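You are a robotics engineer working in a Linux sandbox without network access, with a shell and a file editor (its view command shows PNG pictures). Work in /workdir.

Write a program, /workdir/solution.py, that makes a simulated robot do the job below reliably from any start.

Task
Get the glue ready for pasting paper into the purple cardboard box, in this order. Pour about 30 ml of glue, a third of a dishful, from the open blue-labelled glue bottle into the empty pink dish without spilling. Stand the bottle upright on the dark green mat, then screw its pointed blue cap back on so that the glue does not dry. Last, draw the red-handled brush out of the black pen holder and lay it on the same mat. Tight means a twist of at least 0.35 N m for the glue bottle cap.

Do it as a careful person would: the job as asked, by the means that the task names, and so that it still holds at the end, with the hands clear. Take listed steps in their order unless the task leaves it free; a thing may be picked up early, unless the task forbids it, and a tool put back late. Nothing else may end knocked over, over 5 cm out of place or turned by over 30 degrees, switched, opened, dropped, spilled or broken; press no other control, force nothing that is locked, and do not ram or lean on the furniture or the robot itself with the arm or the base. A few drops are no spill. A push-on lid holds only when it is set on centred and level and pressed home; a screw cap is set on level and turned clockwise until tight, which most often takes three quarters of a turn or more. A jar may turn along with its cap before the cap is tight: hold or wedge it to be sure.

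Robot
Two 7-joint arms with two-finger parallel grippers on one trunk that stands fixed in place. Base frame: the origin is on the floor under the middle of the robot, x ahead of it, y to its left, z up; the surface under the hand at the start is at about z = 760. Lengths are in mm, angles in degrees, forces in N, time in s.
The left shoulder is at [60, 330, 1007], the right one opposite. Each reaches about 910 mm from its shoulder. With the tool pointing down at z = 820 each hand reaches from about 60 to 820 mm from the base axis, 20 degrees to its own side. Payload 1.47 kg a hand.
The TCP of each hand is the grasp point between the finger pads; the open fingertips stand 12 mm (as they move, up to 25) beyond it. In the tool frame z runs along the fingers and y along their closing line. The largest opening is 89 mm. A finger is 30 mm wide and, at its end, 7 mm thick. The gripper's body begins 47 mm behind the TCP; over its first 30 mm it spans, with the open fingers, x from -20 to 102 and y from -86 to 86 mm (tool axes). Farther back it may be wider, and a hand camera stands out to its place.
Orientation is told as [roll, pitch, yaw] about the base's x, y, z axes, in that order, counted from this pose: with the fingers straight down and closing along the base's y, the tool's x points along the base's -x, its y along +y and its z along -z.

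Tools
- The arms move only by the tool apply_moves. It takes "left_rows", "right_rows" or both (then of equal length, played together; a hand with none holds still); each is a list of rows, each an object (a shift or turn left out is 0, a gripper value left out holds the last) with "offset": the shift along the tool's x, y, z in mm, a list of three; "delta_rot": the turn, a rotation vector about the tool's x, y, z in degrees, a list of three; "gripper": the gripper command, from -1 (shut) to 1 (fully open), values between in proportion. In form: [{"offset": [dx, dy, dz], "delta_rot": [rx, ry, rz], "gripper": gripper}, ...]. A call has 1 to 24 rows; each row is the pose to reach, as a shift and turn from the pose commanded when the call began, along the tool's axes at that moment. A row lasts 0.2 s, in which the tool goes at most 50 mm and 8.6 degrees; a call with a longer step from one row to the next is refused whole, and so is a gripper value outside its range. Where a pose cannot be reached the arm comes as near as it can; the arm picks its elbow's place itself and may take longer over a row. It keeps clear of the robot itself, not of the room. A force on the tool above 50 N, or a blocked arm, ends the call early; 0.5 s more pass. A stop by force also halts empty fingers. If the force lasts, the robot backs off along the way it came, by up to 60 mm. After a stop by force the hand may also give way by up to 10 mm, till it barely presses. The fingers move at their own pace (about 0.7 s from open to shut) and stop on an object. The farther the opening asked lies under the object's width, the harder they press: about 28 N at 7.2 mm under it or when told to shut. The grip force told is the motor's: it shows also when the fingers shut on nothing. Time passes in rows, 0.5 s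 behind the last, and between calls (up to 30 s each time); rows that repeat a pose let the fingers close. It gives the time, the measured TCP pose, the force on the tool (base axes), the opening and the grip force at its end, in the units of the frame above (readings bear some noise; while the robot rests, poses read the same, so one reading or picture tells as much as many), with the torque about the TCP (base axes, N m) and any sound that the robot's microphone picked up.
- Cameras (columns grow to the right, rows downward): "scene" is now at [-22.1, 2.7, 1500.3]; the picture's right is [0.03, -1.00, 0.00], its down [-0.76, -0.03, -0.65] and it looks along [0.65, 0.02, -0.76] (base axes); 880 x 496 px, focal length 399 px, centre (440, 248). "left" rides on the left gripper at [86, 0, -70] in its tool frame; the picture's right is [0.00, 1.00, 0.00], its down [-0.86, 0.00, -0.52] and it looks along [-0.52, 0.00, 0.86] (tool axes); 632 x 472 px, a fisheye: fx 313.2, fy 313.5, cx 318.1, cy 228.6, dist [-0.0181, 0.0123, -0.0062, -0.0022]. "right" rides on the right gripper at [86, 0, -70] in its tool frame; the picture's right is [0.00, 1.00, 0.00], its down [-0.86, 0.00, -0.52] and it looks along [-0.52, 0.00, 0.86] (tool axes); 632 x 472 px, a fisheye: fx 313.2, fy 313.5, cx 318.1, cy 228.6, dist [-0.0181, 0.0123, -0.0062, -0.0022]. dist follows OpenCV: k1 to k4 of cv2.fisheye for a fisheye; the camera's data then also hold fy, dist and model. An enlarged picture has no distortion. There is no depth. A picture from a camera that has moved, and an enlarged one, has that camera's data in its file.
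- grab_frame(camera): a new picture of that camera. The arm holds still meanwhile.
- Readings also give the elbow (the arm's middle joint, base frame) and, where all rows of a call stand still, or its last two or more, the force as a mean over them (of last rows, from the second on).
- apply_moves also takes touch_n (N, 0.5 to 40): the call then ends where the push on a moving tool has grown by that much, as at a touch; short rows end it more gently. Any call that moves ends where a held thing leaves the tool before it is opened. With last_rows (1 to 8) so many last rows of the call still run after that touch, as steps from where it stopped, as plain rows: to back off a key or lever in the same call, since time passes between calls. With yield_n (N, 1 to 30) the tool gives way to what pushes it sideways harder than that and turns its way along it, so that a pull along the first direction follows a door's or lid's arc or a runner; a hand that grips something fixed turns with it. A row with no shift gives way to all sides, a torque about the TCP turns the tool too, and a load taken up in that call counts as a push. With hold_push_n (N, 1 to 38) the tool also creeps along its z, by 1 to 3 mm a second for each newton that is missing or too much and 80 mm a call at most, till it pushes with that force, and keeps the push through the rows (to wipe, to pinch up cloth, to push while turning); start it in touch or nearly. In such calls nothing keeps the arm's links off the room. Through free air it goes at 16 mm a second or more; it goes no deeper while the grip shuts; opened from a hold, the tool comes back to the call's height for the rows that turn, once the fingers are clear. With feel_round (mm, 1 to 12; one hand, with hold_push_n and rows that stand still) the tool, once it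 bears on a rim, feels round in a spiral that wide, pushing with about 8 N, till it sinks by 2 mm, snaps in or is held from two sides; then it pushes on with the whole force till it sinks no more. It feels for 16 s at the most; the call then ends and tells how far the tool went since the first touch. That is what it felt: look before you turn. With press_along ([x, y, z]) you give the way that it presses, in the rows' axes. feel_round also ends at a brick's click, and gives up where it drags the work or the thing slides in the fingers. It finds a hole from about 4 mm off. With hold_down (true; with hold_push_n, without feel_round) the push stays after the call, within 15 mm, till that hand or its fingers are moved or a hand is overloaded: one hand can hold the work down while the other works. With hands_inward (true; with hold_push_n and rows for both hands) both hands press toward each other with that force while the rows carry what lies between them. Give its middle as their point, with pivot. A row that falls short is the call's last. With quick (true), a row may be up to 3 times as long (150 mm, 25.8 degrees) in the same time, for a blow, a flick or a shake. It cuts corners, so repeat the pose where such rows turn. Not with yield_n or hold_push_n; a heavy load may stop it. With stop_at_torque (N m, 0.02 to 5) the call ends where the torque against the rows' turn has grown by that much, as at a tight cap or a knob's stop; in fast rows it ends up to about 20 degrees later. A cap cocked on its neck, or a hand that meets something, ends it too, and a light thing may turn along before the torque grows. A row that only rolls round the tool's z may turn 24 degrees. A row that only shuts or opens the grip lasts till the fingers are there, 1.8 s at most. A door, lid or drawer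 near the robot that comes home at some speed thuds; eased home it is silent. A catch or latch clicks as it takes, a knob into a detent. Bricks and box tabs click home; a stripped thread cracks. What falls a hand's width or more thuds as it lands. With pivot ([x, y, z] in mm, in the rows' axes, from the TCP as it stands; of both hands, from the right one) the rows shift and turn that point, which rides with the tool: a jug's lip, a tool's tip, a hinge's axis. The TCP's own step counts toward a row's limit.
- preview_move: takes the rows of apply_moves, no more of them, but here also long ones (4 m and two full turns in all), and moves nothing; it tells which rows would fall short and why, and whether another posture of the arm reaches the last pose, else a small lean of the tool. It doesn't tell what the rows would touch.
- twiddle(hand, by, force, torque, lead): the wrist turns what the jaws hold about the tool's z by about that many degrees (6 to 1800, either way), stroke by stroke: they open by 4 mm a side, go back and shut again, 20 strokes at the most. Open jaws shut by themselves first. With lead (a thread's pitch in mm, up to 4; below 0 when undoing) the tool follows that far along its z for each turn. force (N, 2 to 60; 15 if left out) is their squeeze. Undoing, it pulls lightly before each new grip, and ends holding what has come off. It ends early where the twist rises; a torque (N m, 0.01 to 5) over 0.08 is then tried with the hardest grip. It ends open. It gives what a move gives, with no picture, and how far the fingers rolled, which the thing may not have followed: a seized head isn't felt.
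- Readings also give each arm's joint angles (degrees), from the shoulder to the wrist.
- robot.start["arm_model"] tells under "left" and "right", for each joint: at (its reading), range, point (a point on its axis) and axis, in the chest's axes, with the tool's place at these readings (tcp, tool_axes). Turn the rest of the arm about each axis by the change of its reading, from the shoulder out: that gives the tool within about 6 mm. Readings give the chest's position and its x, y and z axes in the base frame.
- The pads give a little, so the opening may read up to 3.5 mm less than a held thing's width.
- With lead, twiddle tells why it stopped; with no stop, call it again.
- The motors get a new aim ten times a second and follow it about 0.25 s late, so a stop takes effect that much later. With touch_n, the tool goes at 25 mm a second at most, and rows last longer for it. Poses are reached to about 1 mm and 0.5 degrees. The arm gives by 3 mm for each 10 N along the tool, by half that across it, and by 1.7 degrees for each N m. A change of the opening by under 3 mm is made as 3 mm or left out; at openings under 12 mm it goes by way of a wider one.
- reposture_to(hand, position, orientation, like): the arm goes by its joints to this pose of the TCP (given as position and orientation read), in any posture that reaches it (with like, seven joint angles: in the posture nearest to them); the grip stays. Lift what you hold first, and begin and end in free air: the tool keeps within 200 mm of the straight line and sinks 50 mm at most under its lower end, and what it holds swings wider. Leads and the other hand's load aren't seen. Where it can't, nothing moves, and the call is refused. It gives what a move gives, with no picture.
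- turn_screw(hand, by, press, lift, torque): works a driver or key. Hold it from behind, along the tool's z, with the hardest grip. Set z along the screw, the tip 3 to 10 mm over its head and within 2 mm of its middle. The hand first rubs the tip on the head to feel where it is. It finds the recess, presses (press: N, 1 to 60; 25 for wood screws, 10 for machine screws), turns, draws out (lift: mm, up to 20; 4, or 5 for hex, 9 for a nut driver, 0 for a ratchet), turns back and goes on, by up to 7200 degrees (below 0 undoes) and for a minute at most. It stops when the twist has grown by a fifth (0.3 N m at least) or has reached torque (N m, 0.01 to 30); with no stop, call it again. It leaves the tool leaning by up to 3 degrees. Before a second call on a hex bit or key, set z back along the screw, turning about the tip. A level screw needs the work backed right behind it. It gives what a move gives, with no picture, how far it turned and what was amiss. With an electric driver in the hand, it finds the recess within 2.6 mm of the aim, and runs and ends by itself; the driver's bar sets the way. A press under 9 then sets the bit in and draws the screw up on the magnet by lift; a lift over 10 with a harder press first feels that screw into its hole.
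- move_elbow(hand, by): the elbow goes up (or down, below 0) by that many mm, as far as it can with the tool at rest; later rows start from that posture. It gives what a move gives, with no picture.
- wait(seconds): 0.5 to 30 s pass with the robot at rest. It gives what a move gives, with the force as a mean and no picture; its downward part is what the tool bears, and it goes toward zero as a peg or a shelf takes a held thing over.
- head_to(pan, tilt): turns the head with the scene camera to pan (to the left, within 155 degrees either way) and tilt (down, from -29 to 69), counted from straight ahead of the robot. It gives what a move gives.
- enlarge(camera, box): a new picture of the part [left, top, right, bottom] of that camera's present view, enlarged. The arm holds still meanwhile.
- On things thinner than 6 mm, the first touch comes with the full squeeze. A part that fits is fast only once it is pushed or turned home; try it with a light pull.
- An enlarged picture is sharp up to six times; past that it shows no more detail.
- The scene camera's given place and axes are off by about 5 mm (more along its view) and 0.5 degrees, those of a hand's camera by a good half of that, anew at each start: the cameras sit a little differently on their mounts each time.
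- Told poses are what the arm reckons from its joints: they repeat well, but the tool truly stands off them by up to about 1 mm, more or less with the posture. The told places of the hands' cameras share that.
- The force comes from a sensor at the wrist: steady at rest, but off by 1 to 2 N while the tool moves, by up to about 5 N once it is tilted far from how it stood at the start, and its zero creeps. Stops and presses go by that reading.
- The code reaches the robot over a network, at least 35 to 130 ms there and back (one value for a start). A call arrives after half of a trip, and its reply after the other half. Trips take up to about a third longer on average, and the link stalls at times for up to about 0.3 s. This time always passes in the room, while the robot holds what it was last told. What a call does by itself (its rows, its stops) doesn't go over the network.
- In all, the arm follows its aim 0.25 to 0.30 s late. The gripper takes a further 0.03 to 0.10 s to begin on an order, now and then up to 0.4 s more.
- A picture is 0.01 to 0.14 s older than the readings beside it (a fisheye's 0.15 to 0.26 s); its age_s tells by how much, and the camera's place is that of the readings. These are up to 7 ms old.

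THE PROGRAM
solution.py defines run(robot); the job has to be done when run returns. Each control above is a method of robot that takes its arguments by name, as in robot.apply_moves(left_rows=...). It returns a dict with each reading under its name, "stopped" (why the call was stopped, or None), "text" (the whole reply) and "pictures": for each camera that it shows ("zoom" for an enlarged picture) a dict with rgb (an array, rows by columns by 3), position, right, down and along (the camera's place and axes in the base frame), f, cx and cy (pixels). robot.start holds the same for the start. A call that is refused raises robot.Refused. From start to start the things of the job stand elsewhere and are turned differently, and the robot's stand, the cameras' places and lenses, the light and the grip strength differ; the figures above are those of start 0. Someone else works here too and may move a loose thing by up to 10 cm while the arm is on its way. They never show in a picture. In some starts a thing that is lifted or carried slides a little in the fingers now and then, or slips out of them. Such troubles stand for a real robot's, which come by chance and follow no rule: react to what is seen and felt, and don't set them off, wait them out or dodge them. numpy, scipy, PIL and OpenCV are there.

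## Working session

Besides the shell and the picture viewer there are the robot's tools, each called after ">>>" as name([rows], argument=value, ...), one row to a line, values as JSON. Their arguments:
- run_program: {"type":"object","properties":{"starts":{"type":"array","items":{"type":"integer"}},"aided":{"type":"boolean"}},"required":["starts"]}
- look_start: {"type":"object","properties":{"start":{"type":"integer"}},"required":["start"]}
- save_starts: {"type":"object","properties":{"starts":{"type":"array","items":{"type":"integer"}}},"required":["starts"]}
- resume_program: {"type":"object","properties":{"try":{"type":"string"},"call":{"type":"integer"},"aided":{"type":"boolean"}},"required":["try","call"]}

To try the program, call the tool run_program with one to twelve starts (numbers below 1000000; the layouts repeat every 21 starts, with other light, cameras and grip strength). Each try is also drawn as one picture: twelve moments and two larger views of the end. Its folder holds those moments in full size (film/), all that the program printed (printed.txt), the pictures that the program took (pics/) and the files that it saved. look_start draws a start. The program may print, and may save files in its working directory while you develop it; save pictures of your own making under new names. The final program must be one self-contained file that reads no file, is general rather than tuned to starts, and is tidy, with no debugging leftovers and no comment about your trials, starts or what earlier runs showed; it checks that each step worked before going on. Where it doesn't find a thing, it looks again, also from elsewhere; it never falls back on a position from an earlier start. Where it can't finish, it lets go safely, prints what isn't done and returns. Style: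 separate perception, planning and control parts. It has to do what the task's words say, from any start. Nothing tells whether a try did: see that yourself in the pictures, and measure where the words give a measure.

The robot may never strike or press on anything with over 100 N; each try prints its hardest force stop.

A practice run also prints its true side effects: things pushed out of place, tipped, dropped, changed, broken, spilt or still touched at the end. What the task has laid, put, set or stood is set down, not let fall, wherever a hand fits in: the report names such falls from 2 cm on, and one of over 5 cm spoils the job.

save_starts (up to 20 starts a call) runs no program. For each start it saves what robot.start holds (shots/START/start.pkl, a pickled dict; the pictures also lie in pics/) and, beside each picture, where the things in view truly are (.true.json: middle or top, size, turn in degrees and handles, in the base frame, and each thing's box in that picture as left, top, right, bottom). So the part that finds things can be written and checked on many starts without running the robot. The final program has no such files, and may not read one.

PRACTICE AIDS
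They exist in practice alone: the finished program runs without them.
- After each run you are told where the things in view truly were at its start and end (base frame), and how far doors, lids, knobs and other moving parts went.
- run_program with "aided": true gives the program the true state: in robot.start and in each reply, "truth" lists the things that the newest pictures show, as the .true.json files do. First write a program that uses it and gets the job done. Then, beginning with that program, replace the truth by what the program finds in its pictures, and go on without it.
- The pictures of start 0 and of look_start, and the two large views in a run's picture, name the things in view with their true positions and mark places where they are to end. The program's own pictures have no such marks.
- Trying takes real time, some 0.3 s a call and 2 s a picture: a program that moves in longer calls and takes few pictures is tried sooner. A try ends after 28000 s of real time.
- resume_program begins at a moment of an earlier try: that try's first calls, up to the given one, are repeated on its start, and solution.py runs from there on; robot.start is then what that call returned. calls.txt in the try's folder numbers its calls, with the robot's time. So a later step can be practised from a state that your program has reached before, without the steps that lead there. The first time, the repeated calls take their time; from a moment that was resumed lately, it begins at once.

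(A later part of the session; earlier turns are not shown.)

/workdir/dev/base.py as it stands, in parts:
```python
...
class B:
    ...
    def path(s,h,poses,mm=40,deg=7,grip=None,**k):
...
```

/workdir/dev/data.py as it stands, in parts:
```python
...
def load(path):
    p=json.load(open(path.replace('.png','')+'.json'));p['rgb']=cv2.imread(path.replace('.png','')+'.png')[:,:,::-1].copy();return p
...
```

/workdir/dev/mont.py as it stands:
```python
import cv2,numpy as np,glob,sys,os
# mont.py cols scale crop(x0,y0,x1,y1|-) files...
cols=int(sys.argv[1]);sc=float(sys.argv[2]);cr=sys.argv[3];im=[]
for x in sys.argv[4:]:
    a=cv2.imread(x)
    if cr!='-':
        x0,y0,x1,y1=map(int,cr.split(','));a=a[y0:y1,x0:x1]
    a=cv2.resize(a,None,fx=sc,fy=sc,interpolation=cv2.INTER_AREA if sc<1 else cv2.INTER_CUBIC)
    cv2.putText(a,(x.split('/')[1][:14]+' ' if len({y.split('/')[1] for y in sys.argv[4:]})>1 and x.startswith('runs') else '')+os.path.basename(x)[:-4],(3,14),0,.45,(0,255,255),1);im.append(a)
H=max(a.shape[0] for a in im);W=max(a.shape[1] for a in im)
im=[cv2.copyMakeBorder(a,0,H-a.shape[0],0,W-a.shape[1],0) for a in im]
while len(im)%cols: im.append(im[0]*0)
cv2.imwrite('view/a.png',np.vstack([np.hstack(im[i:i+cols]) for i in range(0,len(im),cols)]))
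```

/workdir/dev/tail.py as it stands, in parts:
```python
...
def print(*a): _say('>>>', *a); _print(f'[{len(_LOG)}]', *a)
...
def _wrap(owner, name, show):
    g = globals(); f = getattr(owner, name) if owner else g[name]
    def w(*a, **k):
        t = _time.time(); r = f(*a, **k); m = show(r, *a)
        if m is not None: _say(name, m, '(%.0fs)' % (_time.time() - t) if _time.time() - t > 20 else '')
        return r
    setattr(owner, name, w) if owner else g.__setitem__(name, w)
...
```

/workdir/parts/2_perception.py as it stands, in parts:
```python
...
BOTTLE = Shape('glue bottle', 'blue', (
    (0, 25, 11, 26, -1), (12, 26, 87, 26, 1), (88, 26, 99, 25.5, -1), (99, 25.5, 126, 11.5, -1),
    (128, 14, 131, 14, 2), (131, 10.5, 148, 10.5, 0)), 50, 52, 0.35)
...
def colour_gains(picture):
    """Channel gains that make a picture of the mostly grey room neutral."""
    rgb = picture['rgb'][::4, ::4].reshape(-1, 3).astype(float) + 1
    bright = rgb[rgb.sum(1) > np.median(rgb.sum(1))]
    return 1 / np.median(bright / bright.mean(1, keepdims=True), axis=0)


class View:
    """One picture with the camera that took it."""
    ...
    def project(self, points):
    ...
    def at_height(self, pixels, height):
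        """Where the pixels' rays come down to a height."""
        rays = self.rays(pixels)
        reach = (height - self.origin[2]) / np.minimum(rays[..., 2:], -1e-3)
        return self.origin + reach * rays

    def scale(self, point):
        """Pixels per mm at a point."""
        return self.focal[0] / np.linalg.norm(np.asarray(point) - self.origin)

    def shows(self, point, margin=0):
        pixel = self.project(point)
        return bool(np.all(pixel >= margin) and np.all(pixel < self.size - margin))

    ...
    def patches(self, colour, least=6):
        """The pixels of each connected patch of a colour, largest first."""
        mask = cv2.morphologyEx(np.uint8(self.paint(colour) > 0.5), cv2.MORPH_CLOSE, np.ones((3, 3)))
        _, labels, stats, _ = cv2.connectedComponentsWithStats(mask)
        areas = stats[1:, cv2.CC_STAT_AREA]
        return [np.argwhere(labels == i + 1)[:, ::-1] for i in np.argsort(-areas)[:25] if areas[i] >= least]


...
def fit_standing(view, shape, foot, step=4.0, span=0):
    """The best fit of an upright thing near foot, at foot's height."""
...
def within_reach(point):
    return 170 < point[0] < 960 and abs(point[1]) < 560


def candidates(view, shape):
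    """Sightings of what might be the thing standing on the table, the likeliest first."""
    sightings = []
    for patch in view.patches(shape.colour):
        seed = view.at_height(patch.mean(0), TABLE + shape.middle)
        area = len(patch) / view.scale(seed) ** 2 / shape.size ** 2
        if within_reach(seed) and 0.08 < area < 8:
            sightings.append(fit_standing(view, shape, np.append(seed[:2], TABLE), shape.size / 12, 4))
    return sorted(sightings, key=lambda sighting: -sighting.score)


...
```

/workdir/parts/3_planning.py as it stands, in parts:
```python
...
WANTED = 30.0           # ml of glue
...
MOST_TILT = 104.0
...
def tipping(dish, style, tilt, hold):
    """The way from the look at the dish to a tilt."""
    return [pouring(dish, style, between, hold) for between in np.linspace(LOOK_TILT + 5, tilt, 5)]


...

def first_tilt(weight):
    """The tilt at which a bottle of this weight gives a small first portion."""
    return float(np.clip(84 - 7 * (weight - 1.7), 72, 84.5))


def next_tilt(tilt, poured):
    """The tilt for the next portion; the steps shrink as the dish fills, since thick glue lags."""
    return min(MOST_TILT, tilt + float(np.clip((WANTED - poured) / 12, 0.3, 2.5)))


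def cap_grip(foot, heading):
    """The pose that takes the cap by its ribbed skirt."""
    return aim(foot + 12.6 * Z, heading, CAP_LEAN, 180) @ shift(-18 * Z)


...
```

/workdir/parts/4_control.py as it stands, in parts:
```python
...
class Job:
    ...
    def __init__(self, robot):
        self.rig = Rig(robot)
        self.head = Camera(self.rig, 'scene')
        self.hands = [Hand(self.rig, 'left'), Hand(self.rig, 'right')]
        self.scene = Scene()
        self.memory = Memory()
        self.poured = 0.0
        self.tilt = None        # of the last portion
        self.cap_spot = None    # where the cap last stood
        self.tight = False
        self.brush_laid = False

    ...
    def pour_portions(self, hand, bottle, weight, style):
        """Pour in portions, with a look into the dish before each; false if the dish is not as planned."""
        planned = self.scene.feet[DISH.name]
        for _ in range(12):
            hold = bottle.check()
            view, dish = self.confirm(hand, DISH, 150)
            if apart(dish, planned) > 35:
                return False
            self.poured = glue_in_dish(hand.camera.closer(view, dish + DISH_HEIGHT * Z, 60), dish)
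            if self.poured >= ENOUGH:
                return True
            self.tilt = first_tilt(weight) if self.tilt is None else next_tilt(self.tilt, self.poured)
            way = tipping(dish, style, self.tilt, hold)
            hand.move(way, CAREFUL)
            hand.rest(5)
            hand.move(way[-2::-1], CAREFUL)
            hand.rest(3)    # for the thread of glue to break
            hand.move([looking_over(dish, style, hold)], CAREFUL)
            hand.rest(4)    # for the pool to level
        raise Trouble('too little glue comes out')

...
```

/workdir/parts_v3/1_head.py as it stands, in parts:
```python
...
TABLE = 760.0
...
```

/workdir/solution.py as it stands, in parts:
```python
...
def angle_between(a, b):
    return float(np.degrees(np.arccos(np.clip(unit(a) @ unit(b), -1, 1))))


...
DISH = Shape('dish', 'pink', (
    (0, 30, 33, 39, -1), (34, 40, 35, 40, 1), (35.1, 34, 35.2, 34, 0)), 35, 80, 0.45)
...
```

```bash
cd /workdir; cat dev/pic.py; cat dev/tail.py | head -120; ls runs/026_start101 runs/026_start101/pics | head -60; head -40 runs/026_start101/dev.txt
```

```text
import glob,sys
def near(run,n):
    c=[l.split() for l in open(f'/workdir/runs/{run}/calls.txt')];k=sum(x[-1] in('grab_frame','enlarge') for x in c[:n]);P=[p for p in sorted(glob.glob(f'runs/{run}/pics/*.png'),key=lambda p:int(p.split('/')[-1].split('_')[0])) if '/000_' not in p];return P[k-1]
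if __name__=='__main__':
    for a in sys.argv[1:]:
        r,ns=a.split(':')
        for n in ns.split(','): print(near(r,int(n)))


# ---- dev logging
import pickle, time as _time, traceback
np.set_printoptions(precision=1, suppress=True, linewidth=220)
_LOG = []
_TR = {}
_KEY = {'glue bottle': 'B', 'mixing dish': 'D', 'glue bottle cap': 'C', 'glue brush': 'R'}
_OUT = []
def _say(*a): _OUT.append(' '.join(map(str, (f'[{len(_LOG)}]',) + a)))
_print = print
def print(*a): _say('>>>', *a); _print(f'[{len(_LOG)}]', *a)
class _Proxy:
    def __init__(s, r): s._r = r; s.start = r.start; s.Refused = r.Refused; s._note(r.start)
    def _note(s, r):
        for t in r.get('truth') or []:
            if t['name'] in _KEY: _TR[_KEY[t['name']]] = t
    def __getattr__(s, n):
        def f(**k):
            r = getattr(s._r, n)(**k); s._note(r)
            _LOG.append((n, k, {a: b for a, b in r.items() if a != 'pictures'}))
            if r.get('stopped') and 'asked' not in r['stopped']: _say('STOP', r['stopped'][:150])
            for line in r.get('text', '').split('\n'):
                if any(w in line for w in ('sound', 'hear', 'microphone', 'felt', 'first touch')): _say('TEXT', line[:200])
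            return r
        return f
def _tru(k):
    t = _TR.get(k); return t and (t['centre'], t['tilt'])
def _wrap(owner, name, show):
    g = globals(); f = getattr(owner, name) if owner else g[name]
    def w(*a, **k):
        t = _time.time(); r = f(*a, **k); m = show(r, *a)
        if m is not None: _say(name, m, '(%.0fs)' % (_time.time() - t) if _time.time() - t > 20 else '')
        return r
    setattr(owner, name, w) if owner else g.__setitem__(name, w)
_K2 = {'glue bottle': 'B', 'dish': 'D', 'cap': 'C'}
def _hold(h): return f'{h[:3,3]} lean {np.degrees(np.arctan2(h[0,2],-h[2,2])):.1f}'
def _p(r): return None if r is None else r[:3,3]
_wrap(Camera, 'find', lambda r, c, v, sh, *a: f'{c.name} {sh.name} {_p(r)} {"" if r is None or r[2,2]>.9 else "FALLEN az %.0f"%azimuth(r[:3,2])} true {_tru(_K2[sh.name])}')
_wrap(Camera, 'correct', lambda r, c, e: f'{e}')
_wrap(Job, 'choose', lambda r, j, why, *a: r and f'{why.__name__}: {r[0].name} merit {r[1].merit:.2f} {r[1].choices} {r[1].first.round()}')
_wrap(None, 'required', lambda r, p, why: f'{why}: merit {r.merit:.2f} {r.choices} {r.first.round()}' if isinstance(r, Plan) else None)
_wrap(Job, 'steps_done', lambda r, j: f'{r} t={j.rig.readings["clock"]}')
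_wrap(None, 'fit_held', lambda r, v, sh, *a: f'{sh.name} {_hold(r.pose)} score {r.score:.2f}')
_wrap(None, 'glue_in_dish', lambda r, v, d: f'{r:.1f} share {glue_share(v, d):.3f}')
_wrap(None, 'find_mat_corner', lambda r, v, m: f'{r} mat {m[:2,3]}')
_wrap(None, 'calibration', lambda r, v, p: f'{r} from {p}')
_wrap(None, 'rod_from_strokes', lambda r, *a: f'{r.end} {r.direction*100} {r.length:.0f} true {_tru("R")}')
_wrap(None, 'find_brush', lambda r, *a: f'{r and (r.end, r.direction*100, round(r.length))} true {_tru("R")}')
_wrap(Job, 'take_bottle', lambda r, *a: f'weight {r[1]:.2f}')
_wrap(Job, 'find_neck', lambda r, *a: f'{r} true {_tru("B")}')
_wrap(Job, 'seat_cap', lambda r, j, h, *a: f'{r} {h.reading("wrist_torque")[2]:.2f}')
_wrap(None, 'first_tilt', lambda r, w: f'-> {r:.1f}')
_wrap(None, 'next_tilt', lambda r, t, p: f'-> {r:.1f}')
_wrap(Hand, 'feel_down', lambda r, h, *a: f'{r} {h.pose[:3,3]} F {h.reading("ft_force")}')
_wrap(Hand, 'shut_on', lambda r, h, n, w: f'{n} {h.opening} {h.pose[:3,3]} F {h.reading("ft_force")} {_tru("C") if n=="cap" else ""}')
_wrap(Job, 'tighten', lambda r, j, h, *a: f'{[x[2][h.name+"_wrist_torque"][2] for x in _LOG[-16:] if x[0]=="wait"]} {_tru("C")}')
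_run = run
def run(robot):
    try:
        _run(_Proxy(robot))
    except Exception:
        print(traceback.format_exc())
    pickle.dump(_LOG, open('log.pkl', 'wb'))
    open('dev.txt', 'w').write('\n'.join(_OUT) + '\n')
runs/026_start101:
calls.txt
dev.txt
film
film.png
log.pkl
pics
printed.txt
solution.py

runs/026_start101/pics:
000_left.json
000_left.png
000_right.json
000_right.png
000_scene.json
000_scene.png
006_scene.json
006_scene.png
007_zoom.json
007_zoom.png
008_zoom.json
008_zoom.png
009_zoom.json
009_zoom.png
012_scene.json
012_scene.png
013_zoom.json
013_zoom.png
016_scene.json
016_scene.png
017_zoom.json
017_zoom.png
022_left.json
022_left.png
023_zoom.json
023_zoom.png
027_left.json
027_left.png
033_left.json
033_left.png
038_left.json
038_left.png
040_left.json
040_left.png
045_left.json
045_left.png
047_left.json
047_left.png
048_zoom.json
048_zoom.png
060_left.json
060_left.png
062_left.json
062_left.png
063_zoom.json
063_zoom.png
075_left.json
075_left.png
077_left.json
[6] find scene glue bottle None  true ([311.0, -28.0, 834.0], 0) 
[7] find scene dish [417.2 149.  760. ]  true ([422.0, 147.0, 777.0], 0) 
[8] find scene cap [ 376.9 -124.9  760. ]  true ([380.0, -130.0, 781.0], 0) 
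[12] find scene glue bottle None  true ([311.0, -28.0, 834.0], 0) 
[16] find scene glue bottle [310.7 -25.1 760. ]  true ([311.0, -28.0, 834.0], 0) 
[16] steps_done 0 t=13.4 (23s)
[16] choose plan_bottle: left merit 0.43 (-150, (-60, -1), -45) [  21.   28.   -6.   88.   47.  113. -137.] (20s)
[21] find left glue bottle [310.8 -26.8 760. ]  true ([311.0, -28.0, 834.0], 0) 
[24] find left glue bottle [311.8 -26.7 760. ]  true ([311.0, -28.0, 834.0], 0) 
[27] shut_on glue bottle 51.1 [312.7 -26.  833. ] F [ 1.3 -0.5 -1. ]  
[29] fit_held neck ring [-69.1   2.   32.4] lean 66.4 score 0.92 
[33] fit_held neck ring [-67.9   2.1  32.4] lean 66.1 score 0.93 
[33] take_bottle weight 1.60 (46s)
[35] fit_held neck ring [-67.9   2.1  32.4] lean 66.1 score 0.93 
[35] required pour: merit 0.54 ((-80, -1), -45) [  26.   24.    2.  114.   50.   89. -144.] 
[39] fit_held neck ring [-69.1   2.   32.4] lean 66.4 score 0.90 
[41] find left dish [420.9 149.9 760. ]  true ([422.0, 147.0, 777.0], 0) 
[42] glue_in_dish 0.0 share 0.000 
[42] first_tilt -> 84.5 
[50] fit_held neck ring [-69.5   1.6  32.6] lean 66.4 score 0.91 
[52] find left dish [421.1 150.  760. ]  true ([422.0, 147.0, 777.0], 0) 
[53] glue_in_dish 4.9 share 0.226 
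[53] next_tilt -> 86.6 
[61] fit_held neck ring [-70.1   1.7  32.6] lean 66.6 score 0.90 
[63] find left dish [421. 150. 760.]  true ([422.0, 147.0, 777.0], 0) 
[64] glue_in_dish 17.7 share 0.500 
[64] next_tilt -> 87.6 
[72] fit_held neck ring [-70.    1.9  32.8] lean 66.4 score 0.90 
[74] find left dish [421. 150. 760.]  true ([422.0, 147.0, 777.0], 0) 
[75] glue_in_dish 29.2 share 0.554 
[78] fit_held neck ring [-68.5   2.2  32.5] lean 66.2 score 0.93 
[78] required the mat: merit 0.76 (-45,) [  10.   24.  -12.  114.   46.   98. -152.] 
[81] find_mat_corner [ 5.2 -5.9  0. ] mat [612.5 -23.6] 
[84] fit_held neck ring [-69.1   1.8  32.4] lean 66.4 score 0.95 
[86] feel_down True [665.2 141.7 838.3] F [1.3 0.1 0.6] 
[93] find scene glue bottle [661.8 142.4 765. ]  true ([667.0, 140.0, 839.0], 0) 
[94] find scene dish [416.3 148.9 760. ]  true ([422.0, 147.0, 777.0], 0) 
[95] find scene cap [ 376.8 -124.9  760. ]  true ([380.0, -130.0, 781.0], 0) 
[95] correct [ 4.9 -1.9 -0. ] 
[99] find scene glue bottle [665.7 140.3 765. ]  true ([667.0, 140.0, 839.0], 0) 
```

```bash
cd /workdir; cat dev/sum.py; cat dev/level.py; cat dev/data.py; cat dev/mk.sh
```

```text
import sys,re,glob
for r in sorted(glob.glob(f'runs/{sys.argv[1]}_start*'),key=lambda r:int(r.split('start')[1])):
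    L=open(r+'/dev.txt').read().split('\n');o=r[5:]
    for l in L:
        if m:=re.search(r'weight (\S+)',l): o+=f' W{m[1]}'
        if m:=re.search(r'glue_in_dish (\S+)',l):
            if float(m[1]): o+=f' {float(m[1]):.0f}'
        if m:=re.search(r'_tilt -> (\S+)',l): o+=f' |{m[1]}'
        if m:=re.search(r'merit (\S+)',l): o+=f' m{m[1]}'
        if m:=re.search(r'correct (\[.*\])',l): o+=' c'+re.sub(r'\s+',',',m[1])
        if 'sank and' in l: o+=' FR'
        if m:=re.search(r'seat_cap (\S+)',l): o+=' seat'+m[1][0]
        if m:=re.search(r'tighten .*, (\S+)\] \(\[',l): o+=' T'+m[1]
        if m:=re.search(r'find (\w+) ([a-z ]*) None',l): o+=f' NO({m[1][0]},{m[2]})'
        if m:=re.search(r'(\[\d+\]) >>> (.*)',l): o+=f' <{m[1]}{m[2][:60]}>'
    print(o)
"""level.py RUN.. : pool radius / height in the head's zoom of the dish (dev check of the glue amount)"""
import sys,re,glob,json,pickle
sys.path.insert(0,'dev');import data,pic
exec(''.join(open(f).read() for f in sorted(glob.glob('parts/[123]*.py'))))
from scipy.optimize import least_squares
def edges(view,field,centre,z,r0,r1,sign,angles):
    out=[]
    rs=np.arange(r0,r1,.1)
    for a in angles:
        P=centre+np.outer(rs,[np.cos(a),np.sin(a),0])+z*Z;px=np.float32(view.project(P))
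        v=cv2.remap(np.float32(field),px[None],None,cv2.INTER_LINEAR)[0]
        g=np.convolve(np.gradient(v),np.hanning(15),'same')*sign;g[:8]=g[-8:]=0
        out.append(px[np.argmax(g)])
    return np.array(out)
def fit(view,px,centre):
    f=lambda p:np.linalg.norm(view.at_height(px,TABLE+p[1])[:,:2]-centre[:2],axis=1)-p[0]
    s=least_squares(f,[32,15],loss='soft_l1',f_scale=.3);return s.x,np.median(np.abs(s.fun))
def measure(path,foot,empty=False):
    p=data.load(path);scene=data.load(path.rsplit('/',1)[0]+'/'+sorted(x for x in __import__('os').listdir(path.rsplit('/',1)[0]) if 'scene.png' in x)[0])
    v=View(p,colour_gains(scene));c=fit_standing(v,DISH,foot,4,4).pose[:3,3]
    away=np.arctan2(*(c-v.origin)[1::-1]);A=away+np.radians(np.arange(-100,101,4))
    px=edges(v,v.redness,c,35,35,45,-1,A)
    s=least_squares(lambda q:np.linalg.norm(v.at_height(px,TABLE+35)[:,:2]-q[:2],axis=1)-q[2],[*c[:2],40],loss='soft_l1',f_scale=.3)
    c=np.append(s.x[:2],TABLE);A=away+np.radians(np.arange(-115,116,4));z=3 if empty else 15
    for _ in range(2):
        px=edges(v,np.log(v.rgb.sum(2)) if empty else v.redness,c,z,25,36,1,A);(r,z),e=fit(v,px,c)
    return s.x[2],r,z,e
if __name__=='__main__':
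  for run in sys.argv[1:]:
    for d in sorted(glob.glob(f'runs/{run}*'),key=lambda r:int(r.split('start')[1])):
        L=open(d+'/dev.txt').read();m=re.findall(r'\[(\d+)\] find scene dish \[(.*?)\]',L);g=re.findall(r'glue_in_dish (\S+) share (\S+)',L)
        o=d[5:]+f' est {g[-1][0]} share {g[-1][1]}'
        for k in (0,1,-1):
            o+=' | rim %.1f r %.1f z %.1f (%.2f)'%measure(pic.near(d[5:],int(m[k][0])),np.array(m[k][1].split(),float),k==0)
        print(o)
import json,cv2,numpy as np,pickle,glob
def load(path):
    p=json.load(open(path.replace('.png','')+'.json'));p['rgb']=cv2.imread(path.replace('.png','')+'.png')[:,:,::-1].copy();return p
def truth(s):
    T={t['name']:t for c in ('scene','left','right') for t in json.load(open(f'shots/{s}/pics/000_{c}.true.json'))['things']}
    m=np.array(T['craft mat']['centre'])-[779,186,764]
    o={k:np.array(T[n]['centre'][:2]+[760.]) for k,n in (('bottle','glue bottle'),('dish','mixing dish'),('cap','glue bottle cap'))}
    o['shift']=m;o['alcohol']=np.array([510,-290,760.])+m;return o
def start(s): return pickle.load(open(f'shots/{s}/start.pkl','rb'))
#!/bin/bash
# mk.sh            -> clean program;  mk.sh dev [extra files] -> with logging tail
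cd /workdir
if [ "$1" = dev ]; then shift; cat parts/[1234]*.py dev/tail.py "$@" > solution.py; else cat parts/[1234]*.py > solution.py; fi
python3 -m py_compile solution.py && wc -l solution.py
```

```bash
cd /workdir; cat > dev/t40.py <<'E'
import sys;sys.path.insert(0,'dev');import data
exec(''.join(open(f).read() for f in sorted(__import__('glob').glob('parts/[123]*.py'))))
d='runs/026_start101/pics/'
g=colour_gains(data.load(d+'000_scene.png'));print(g)
for n in ('006_scene','012_scene','016_scene'):
    v=View(data.load(d+n+'.png'),g)
    print(n,[(p[:2,3].round(),round(s,2)) for p,s in candidates(v,BOTTLE)][:5], v.project([311,-28,810]).round())
for n in ('007_zoom','013_zoom','017_zoom'):
    v=View(data.load(d+n+'.png'),g)
    print(n,v.shows([311,-28,810]), fit_standing(v,BOTTLE,np.array([311,-28,760.])))
E
python3 dev/t40.py; python3 dev/mont.py 3 0.7 - runs/026_start101/pics/{006_scene,012_scene,016_scene,007_zoom,013_zoom,017_zoom}.png
```

```text
[1.00649351 1.01096491 0.98245614]
006_scene [(array([ 380., -127.]), np.float64(0.14)), (array([ 966., -225.]), np.float64(0.12))] [451. 311.]
012_scene [(array([ 368., -130.]), np.float64(0.14)), (array([ 968., -232.]), np.float64(0.11)), (array([673., 240.]), np.float64(0.02))] [522. 294.]
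016_scene [(array([311., -25.]), np.float64(0.29)), (array([ 371., -136.]), np.float64(0.13)), (array([ 979., -228.]), np.float64(0.12)), (array([678., 242.]), np.float64(0.02))] [379. 285.]
007_zoom True Sighting(pose=array([[  1.  ,   0.  ,   0.  , 309.5 ],
       [  0.  ,   1.  ,   0.  , -24.25],
       [  0.  ,   0.  ,   1.  , 760.  ],
       [  0.  ,   0.  ,   0.  ,   1.  ]]), score=np.float64(0.5943159750459017))
013_zoom True Sighting(pose=array([[  1.   ,   0.   ,   0.   , 307.   ],
       [  0.   ,   1.   ,   0.   , -24.375],
       [  0.   ,   0.   ,   1.   , 760.   ],
       [  0.   ,   0.   ,   0.   ,   1.   ]]), score=np.float64(0.5880570262670517))
017_zoom True Sighting(pose=array([[  1.  ,   0.  ,   0.  , 310.75],
       [  0.  ,   1.  ,   0.  , -25.  ],
       [  0.  ,   0.  ,   1.  , 760.  ],
       [  0.  ,   0.  ,   0.  ,   1.  ]]), score=np.float64(0.5906756720269186))
```

View /workdir/view/a.png

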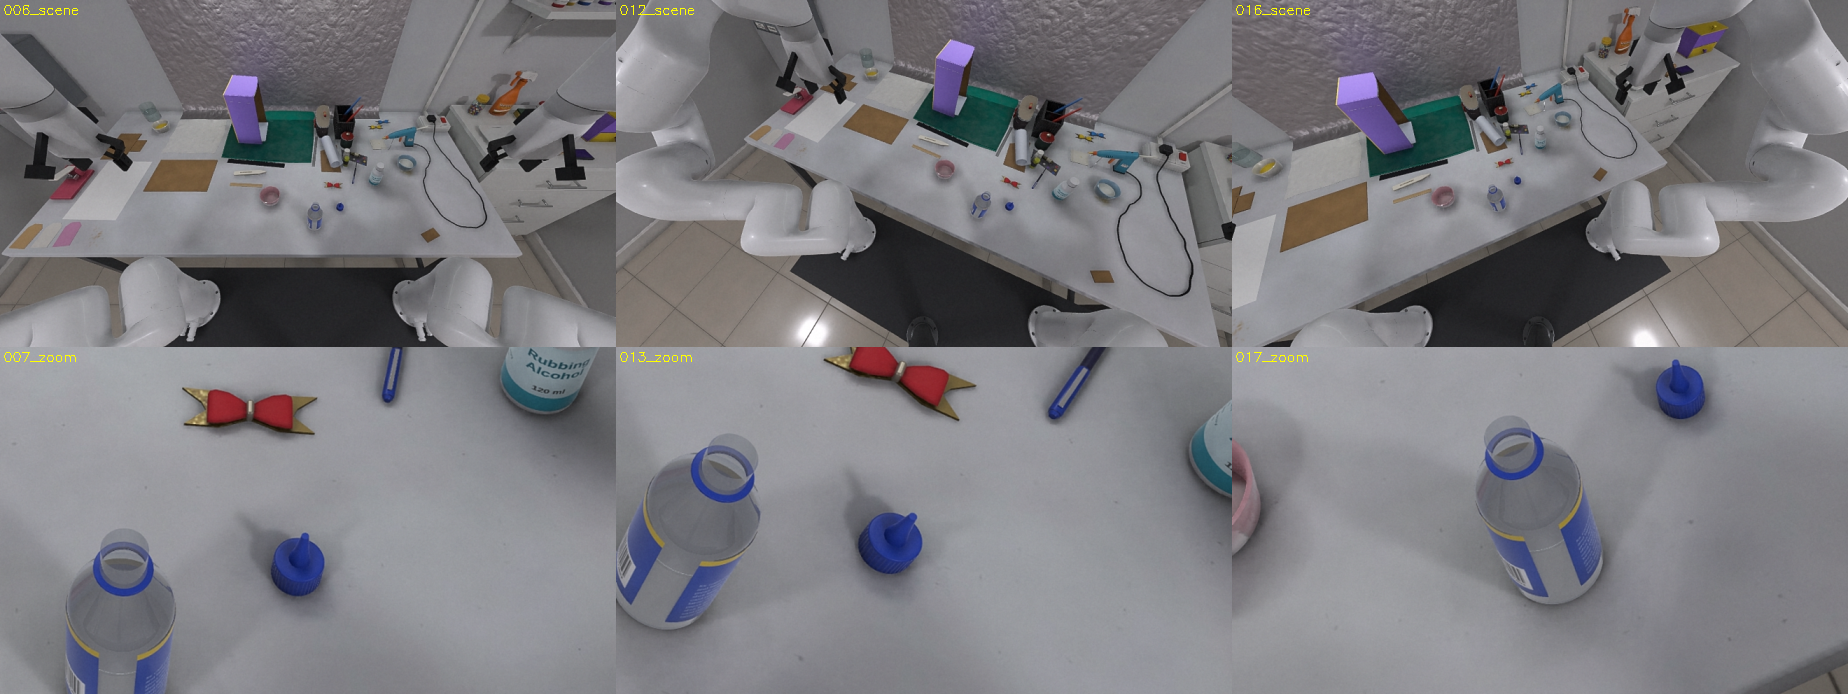

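```bash
cd /workdir; cat > dev/t41.py <<'E'
import sys;sys.path.insert(0,'dev');import data
exec(''.join(open(f).read() for f in sorted(__import__('glob').glob('parts/[123]*.py'))))
d='runs/026_start101/pics/'
g=colour_gains(data.load(d+'000_scene.png'));print(g)
for n in ('006_scene','012_scene','016_scene'):
    v=View(data.load(d+n+'.png'),g)
    for patch in v.patches('blue',3):
        seed=v.at_height(patch.mean(0),TABLE+50)
        if within_reach(seed): print(n,seed.round(),len(patch),round(len(patch)/v.scale(seed)**2/52**2,3), round(fit_standing(v,BOTTLE,np.append(seed[:2],TABLE),52/12,4).score,2))
E
python3 dev/t41.py; cat dev/t21.py
```

```text
[1.00649351 1.01096491 0.98245614]
006_scene [ 354. -118.  810.] 84 0.215 0.14
006_scene [ 942. -219.  810.] 59 0.35 0.12
006_scene [289. -38. 810.] 34 0.079 0.26
006_scene [685. 245. 810.] 17 0.072 0.02
006_scene [342. -26. 810.] 15 0.037 0.03
006_scene [297.  -9. 810.] 12 0.028 0.26
006_scene [690. 299. 810.] 6 0.026 0.02
006_scene [ 845. -369.  810.] 5 0.028 0.01
006_scene [ 849. -399.  810.] 4 0.023 0.01
012_scene [ 351. -116.  810.] 104 0.268 0.14
012_scene [ 942. -223.  810.] 91 0.551 0.11
012_scene [286. -38. 810.] 34 0.079 0.26
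012_scene [681. 262. 810.] 28 0.118 0.02
012_scene [293.  -9. 810.] 25 0.058 0.26
012_scene [ 839. -368.  810.] 14 0.079 0.03
012_scene [ 843. -397.  810.] 13 0.075 0.03
012_scene [342. -30. 810.] 13 0.032 0.02
016_scene [ 354. -121.  810.] 74 0.188 0.13
016_scene [ 949. -219.  810.] 71 0.425 0.12
016_scene [291. -39. 810.] 44 0.102 0.29
016_scene [688. 263. 810.] 39 0.17 0.02
016_scene [345. -24. 810.] 18 0.045 0.03
016_scene [298.  -9. 810.] 12 0.028 0.29
016_scene [ 843. -374.  810.] 4 0.022 0.02
016_scene [ 852. -404.  810.] 3 0.017 0.02
import sys;sys.path.insert(0,'dev')
from t5 import *
def sh(p): return 'NONE' if p is None else '%.2f %s'%(p.merit,p.choices)
mode=sys.argv[1]
rng=np.random.default_rng(1)
for s in map(int,sys.argv[2:]):
    S,A,T=setup(s);S.mat[:2,3]=T['shift'][:2]+[626,-35];S.feet[BOTTLE.name]=b=place(S.mat,BOTTLE_SPOT)
    O={'left':A['right'].body(PARK,89),'right':A['left'].body(PARK,89)}
    if mode=='main':
        p=plan_cap(A['left'],PARK,S,O['left']);o=f'{s} {T["shift"][:2]} cap {sh(p)}'
        if p:
            h=p.choices[-1];L=A['left'];q=L.solve(np.array([p.last]),neck_approach(b,h)[1][None],10)[0][0]
            o+=' steady '+sh(plan_steadying(A['right'],PARK,S,L.body(q,28),screwing_body(L,q,b,h)))
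        S.bottle_top=CAP_ON;o+=' tight '+sh(plan_tightening(A['left'],PARK,S,O['left']))
        d=np.array([0,.5,-.866]);S.brush=Rod(np.array([816,-207,851])+T['shift']-99*d,d,120)
        for roll in (0,180): o+=' brush '+sh(plan_brush(A['right'],PARK,S,roll,O['right']))
        print(o,flush=True)
    if mode=='fallen':
        for k in range(8):
            while 1:
                p=T['cap']+(b-T['cap'])*rng.uniform(0,1)+np.append(rng.normal(0,60,2),0)
                if apart(p,b)>50 and apart(p,T['dish'])>60: break
            p=S.grounded(p);h=rng.uniform(-180,180);S.note(CAP,fallen_cap(p,h,115))
            print(s,p-T['shift'],round(h),'db %.0f dd %.0f'%(apart(p,b),apart(p,T['dish'])),*[n[0]+' '+sh(plan_fetching_cap(A[n],PARK,S,T['cap'],O[n])) for n in A],flush=True)
    if mode=='lying':
        S.bottle_top=CAP_ON
        for k in range(6):
            p=place(S.mat,(rng.uniform(-120,60),rng.uniform(-60,60),3));h=rng.uniform(-70,90);d=turn(Z,h)[:3,0];S.brush=Rod(p,d,120)
            print(s,place(np.linalg.inv(S.mat),p),round(h),*[n[0]+' '+sh(plan_brush(A[n],PARK,S,r,O[n])) for n in A for r in (0,180)],flush=True)
    if mode=='upright':
        for k in range(10):
            while 1:
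                p=b+np.append(rng.normal(0,70,2),0)-[60,20,0]
                if apart(p,b)>50 and apart(p,T['dish'])>60: break
            p=S.grounded(p);S.note(CAP,shift(p))
            print(s,p-b,'db %.0f'%(apart(p,b)),*[n[0]+' '+sh(plan_cap(A[n],PARK,S,O[n]))[:4]+' '+sh(plan_fetching_cap(A[n],PARK,S,T['cap'],O[n]))[:4] for n in A],flush=True)
```

```bash
cd /workdir; sed -i 's/if within_reach(seed) and 0.08 < area < 8:/if within_reach(seed) and 0.025 < area < 8:/' parts/2_perception.py; for r in 024 025 026; do python3 dev/sum.py $r | sed -E 's/ m[0-9.]+//g; s/ c\[[^]]*\]//g' | cut -c1-150; done; grep -E "fit_held neck|glue_in|_tilt" runs/026_start103/dev.txt
```

```text
024_start54 W1.40 |84.5 6 |86.5 20 |87.3 26 |87.6 33 <[83]FAULT spot> W2.00 <[171]Trouble: stopped in row 17 (left hand): the held thing left > FR sea
024_start55 W2.00 |81.9 |84.4 4 |86.5 11 |88.1 21 |88.8 24 |89.3 27 <[109]Trouble: the glue bottle has slipped> <[158]FAULT steady> <[163]Trouble: tes
024_start56 <[6]FAULT fake glue bottle> <[7]FAULT fake dish> <[13]Trouble: the glue bottle is no longer where it was seen> W1.80 |83.3 3 |85.6 11 |87.
024_start57 W1.80 |83.3 2 |85.6 9 |87.4 16 |88.5 33 <[129]FAULT ('cap', 5)> <[131]Trouble: the held thing left the tool> NO(l,cap) <[151]Trouble: the 
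024_start58 W1.90 |82.6 1 |85.0 8 |86.8 20 |87.6 21 |88.4 35 <[138]FAULT ('cap', 11)> <[140]Trouble: the held thing left the tool> seatT T0.48 <[265]F
024_start59 W1.90 |82.6 1 |85.0 8 |86.9 15 |88.1 31 <[128]FAULT ('cap', 17)> <[130]Trouble: the held thing left the tool> <[173]Trouble: reposture_to 
024_start60 NO(s,cap) NO(s,cap) NO(s,cap) W1.60 |84.5 8 |86.3 15 |87.6 27 |87.9 33 <[142]FAULT ('cap', 2)> <[144]Trouble: the held thing left the tool
024_start61 W2.10 |81.2 0 |83.7 4 |85.9 13 |87.3 25 |87.7 30 <[139]FAULT ('cap', 8)> <[141]Trouble: the held thing left the tool> seatT T0.57 <[270]FA
024_start62 W1.50 |84.5 4 |86.7 19 |87.6 30 <[115]FAULT ('cap', 14)> <[117]Trouble: the held thing left the tool> seatT T0.48 <[270]FAULT ('brush', 20
024_start63 W1.50 <[27]FAULT ('glue bottle', 7)> <[29]Trouble: the held thing left the tool> W1.60 |84.5 18 |85.5 26 |85.9 31 FR seatT T0.52 <[259]All
024_start64 W1.90 <[27]FAULT ('glue bottle', 12)> <[48]Trouble: the held thing left the tool> <[61]Trouble: the glue bottle is no longer where it was 
024_start65 W1.70 |84.0 8 |85.9 16 |87.0 18 |88.0 29 <[129]FAULT ('cap', 21)> <[131]Trouble: the held thing left the tool> <[142]Trouble: no clear way
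025_start54 W2.20 |80.5 |83.0 1 |85.4 10 |87.2 16 |88.3 23 |88.9 35 <[111]Trouble: the bottle did not meet the mat> <[146]FAULT ('cap', 3)> <[148]Trou
025_start55 W1.50 |84.5 7 |86.4 16 |87.6 23 |88.1 32 <[89]Trouble: the bottle did not meet the mat> <[124]FAULT ('cap', 7)> <[126]Trouble: the held th
025_start56 W1.70 |84.0 4 |86.2 15 |87.4 28 <[118]FAULT ('cap', 9)> <[120]Trouble: the held thing left the tool> seatT T0.54 <[248]FAULT ('brush', 4)>
025_start57 W1.70 |84.0 4 |86.2 14 |87.5 19 |88.4 33 <[129]FAULT ('cap', 5)> <[131]Trouble: the held thing left the tool> seatT T0.61 <[292]FAULT ('br
025_start58 W1.60 |84.5 9 |86.2 15 |87.5 18 |88.5 23 |89.1 31 <[99]Trouble: the bottle did not meet the mat> <[134]FAULT ('cap', 13)> <[136]Trouble: t
025_start59 W1.80 |83.3 4 |85.5 10 |87.1 18 |88.1 31 <[127]FAULT ('cap', 15)> <[129]Trouble: the held thing left the tool> seatT T0.57 <[277]All steps
025_start60 NO(s,cap) NO(s,cap) NO(s,cap) W1.70 |84.0 9 |85.7 13 |87.2 24 |87.7 27 |88.0 32 <[155]FAULT ('cap', 19)> <[157]Trouble: the held thing lef
025_start61 W1.60 |84.5 5 |86.6 20 |87.4 30 <[117]FAULT ('cap', 23)> <[119]Trouble: the held thing left the tool> m-0.58 seatT T0.52 <[287]All steps a
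025_start62 <[22]Trouble: stopped in row 3 (left hand): the held thing left t> W1.80 |83.3 3 |85.6 16 |86.7 26 |87.0 31 <[152]FAULT ('cap', 6)> <[154]
025_start63 W1.70 |84.0 8 |85.9 15 |87.1 28 <[117]FAULT ('cap', 12)> <[119]Trouble: the held thing left the tool> seatT T0.52 <[261]All steps are done
025_start64 W1.70 <[27]FAULT ('glue bottle', 12)> <[39]Trouble: the bottle did not meet the mat> NO(s,glue bottle) NO(s,glue bottle) NO(s,glue bottle)
025_start65 W1.70 |84.0 6 |86.0 12 |87.5 18 |88.5 31 <[129]FAULT ('cap', 21)> <[131]Trouble: the held thing left the tool> <[147]Trouble: the glue bot
026_start54 W2.10 |81.2 |83.7 3 |85.9 13 |87.4 18 |88.3 31 seatT T0.53 <[251]All steps are done.>
026_start55 W1.50 |84.5 9 |86.2 16 |87.4 22 |88.1 27 FR seatT T0.51 <[237]All steps are done.>
026_start58 W1.40 |84.5 7 |86.4 20 |87.2 19 |88.1 32 <[128]Trouble: stopped in row 10 (left hand): the held thing left > m-0.27 seatT T0.5 <[296]All s
026_start63 <[25]Trouble: the glue bottle has slipped> W1.60 |84.5 8 |86.3 14 |87.6 28 seatT T0.52 <[253]All steps are done.>
026_start65 W1.60 |84.5 8 |86.3 19 |87.2 25 |87.6 28 <[129]FAULT ('cap', 21)> <[131]Trouble: the held thing left the tool> seatT T0.5 <[298]All steps 
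026_start100 W1.60 |84.5 6 |86.5 20 |87.3 34 <[117]Trouble: stopped in row 14 (left hand): the held thing left > seatT T0.57 <[289]All steps are done.
026_start101 NO(s,glue bottle) NO(s,glue bottle) W1.60 |84.5 5 |86.6 18 |87.6 29 seatT T0.51 <[236]All steps are done.>
026_start102 NO(s,cap) NO(s,cap) NO(s,cap) W1.80 |83.3 5 |85.4 13 |86.8 23 |87.3 29 <[144]Trouble: stopped in row 6 (left hand): the held thing left t
026_start103 W1.50 |84.5 13 |85.9 19 |86.8 19 |87.7 38 FR seatT T0.57 <[237]All steps are done.>
026_start104 W2.00 |81.9 0 |84.4 5 |86.5 14 |87.8 28 FR seatT T0.55 <[238]All steps are done.>
026_start105 W1.60 |84.5 6 |86.5 21 |87.3 29 seatT T0.5 <[224]All steps are done.>
026_start106 W1.60 |84.5 10 |86.1 25 |86.6 32 seatT T0.49 <[223]All steps are done.>
[21] fit_held neck ring [-65.3  -0.2  32.7] lean 65.7 score 0.94 
[25] fit_held neck ring [-65.2  -0.5  33. ] lean 65.4 score 0.93 
[27] fit_held neck ring [-65.8  -0.4  32.9] lean 65.7 score 0.93 
[31] fit_held neck ring [-64.7   0.6  35. ] lean 63.8 score 0.94 
[34] glue_in_dish 0.0 share 0.000 
[34] first_tilt -> 84.5 
[42] fit_held neck ring [-64.5   0.1  34.8] lean 63.9 score 0.95 
[45] glue_in_dish 12.9 share 0.466 
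[45] next_tilt -> 85.9 
[53] fit_held neck ring [-64.6   0.1  34.6] lean 64.0 score 0.95 
[56] glue_in_dish 19.3 share 0.510 
[56] next_tilt -> 86.8 
[64] fit_held neck ring [-63.9  -0.2  42.6] lean 58.4 score 0.97 
[67] glue_in_dish 19.2 share 0.510 
[67] next_tilt -> 87.7 
[75] fit_held neck ring [-63.7  -0.3  42.9] lean 58.2 score 0.97 
[78] glue_in_dish 37.7 share 0.588 
[81] fit_held neck ring [-62.8  -0.3  42.9] lean 57.8 score 0.97 
[87] fit_held neck ring [-63.4   0.2  42.5] lean 58.3 score 0.97 
```

```bash
cd /workdir; cp -r parts parts_v4; python3 - <<'E'
import re
p='parts/3_planning.py';s=open(p).read()
old=s[s.index('def next_tilt('):s.index('def cap_grip(')]
new='''def next_tilt(last, hold, poured):
    """The tilt for the portion after the last; the steps shrink as the dish fills, since thick glue lags.

    A bottle that has swung in the pads meanwhile has a less certain tilt, so it begins lower.
    """
    swing = angle_between(last.hold[:3, 2], hold[:3, 2])
    return min(MOST_TILT, last.tilt - 0.6 * swing + float(np.clip((WANTED - poured) / 12, 0.3, 2.5)))


'''
s=s.replace(old,new)
s=s.replace('''def first_tilt(weight):''','''Portion = namedtuple('Portion', 'tilt hold')


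def first_tilt(weight):''')
open(p,'w').write(s)
p='parts/4_control.py';s=open(p).read()
s=s.replace("        self.tilt = None        # of the last portion\n","        self.portion = None     # the last one poured\n")
s=s.replace("""            self.tilt = first_tilt(weight) if self.tilt is None else next_tilt(self.tilt, self.poured)
            way = tipping(dish, style, self.tilt, hold)
""","""            tilt = first_tilt(weight) if self.portion is None else next_tilt(self.portion, hold, self.poured)
            self.portion, way = Portion(tilt, hold), tipping(dish, style, tilt, hold)
""")
s=s.replace("""        planned = self.scene.feet[DISH.name]
        for _ in range(12):""","""        planned = self.scene.feet[DISH.name]
        for _ in range(16):""")
open(p,'w').write(s)
p='dev/tail.py';s=open(p).read()
s=s.replace("_wrap(None, 'next_tilt', lambda r, t, p:","_wrap(None, 'next_tilt', lambda r, *a:")
open(p,'w').write(s)
E
dev/mk.sh; grep -n "self.tilt" solution.py; awk 'length>120' solution.py; python3 - <<'E'
import ast,re
src=open('/workdir/solution.py').read();t=ast.parse(src)
names=[]
for n in ast.walk(t):
    if isinstance(n,(ast.FunctionDef,ast.ClassDef)): names.append(n.name)
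for n in t.body:
    if isinstance(n,ast.Assign):
        for x in ast.walk(n.targets[0]):
            if isinstance(x,ast.Name): names.append(x.id)
    if isinstance(n,(ast.Import,ast.ImportFrom)):
        names+= [a.asname or a.name for a in n.names]
for n in names:
    if len(re.findall(r'\b'+n+r'\b',src))<2 and not n.startswith('__'): print('unused',n)
# unused args / locals
for f in ast.walk(t):
    if isinstance(f,ast.FunctionDef):
        loads={x.id for x in ast.walk(f) if isinstance(x,ast.Name) and isinstance(x.ctx,ast.Load)}
        stores={x.id for x in ast.walk(f) if isinstance(x,ast.Name) and isinstance(x.ctx,ast.Store)}|{a.arg for a in f.args.args}
        u=stores-loads-{'_','self','cls'}
        if u: print(f.name,u)
attrs=re.findall(r'self\.(\w+)',src)
for a in set(attrs):
    if len(re.findall(r'\.'+a+r'\b',src))<2 and 'def '+a not in src: print('attr',a)
E
grep -n -i -E "truth|debug|start[0-9]|trial|earlier|run[0-9]" solution.py
```

```text
1744 solution.py
attr KEPT
```

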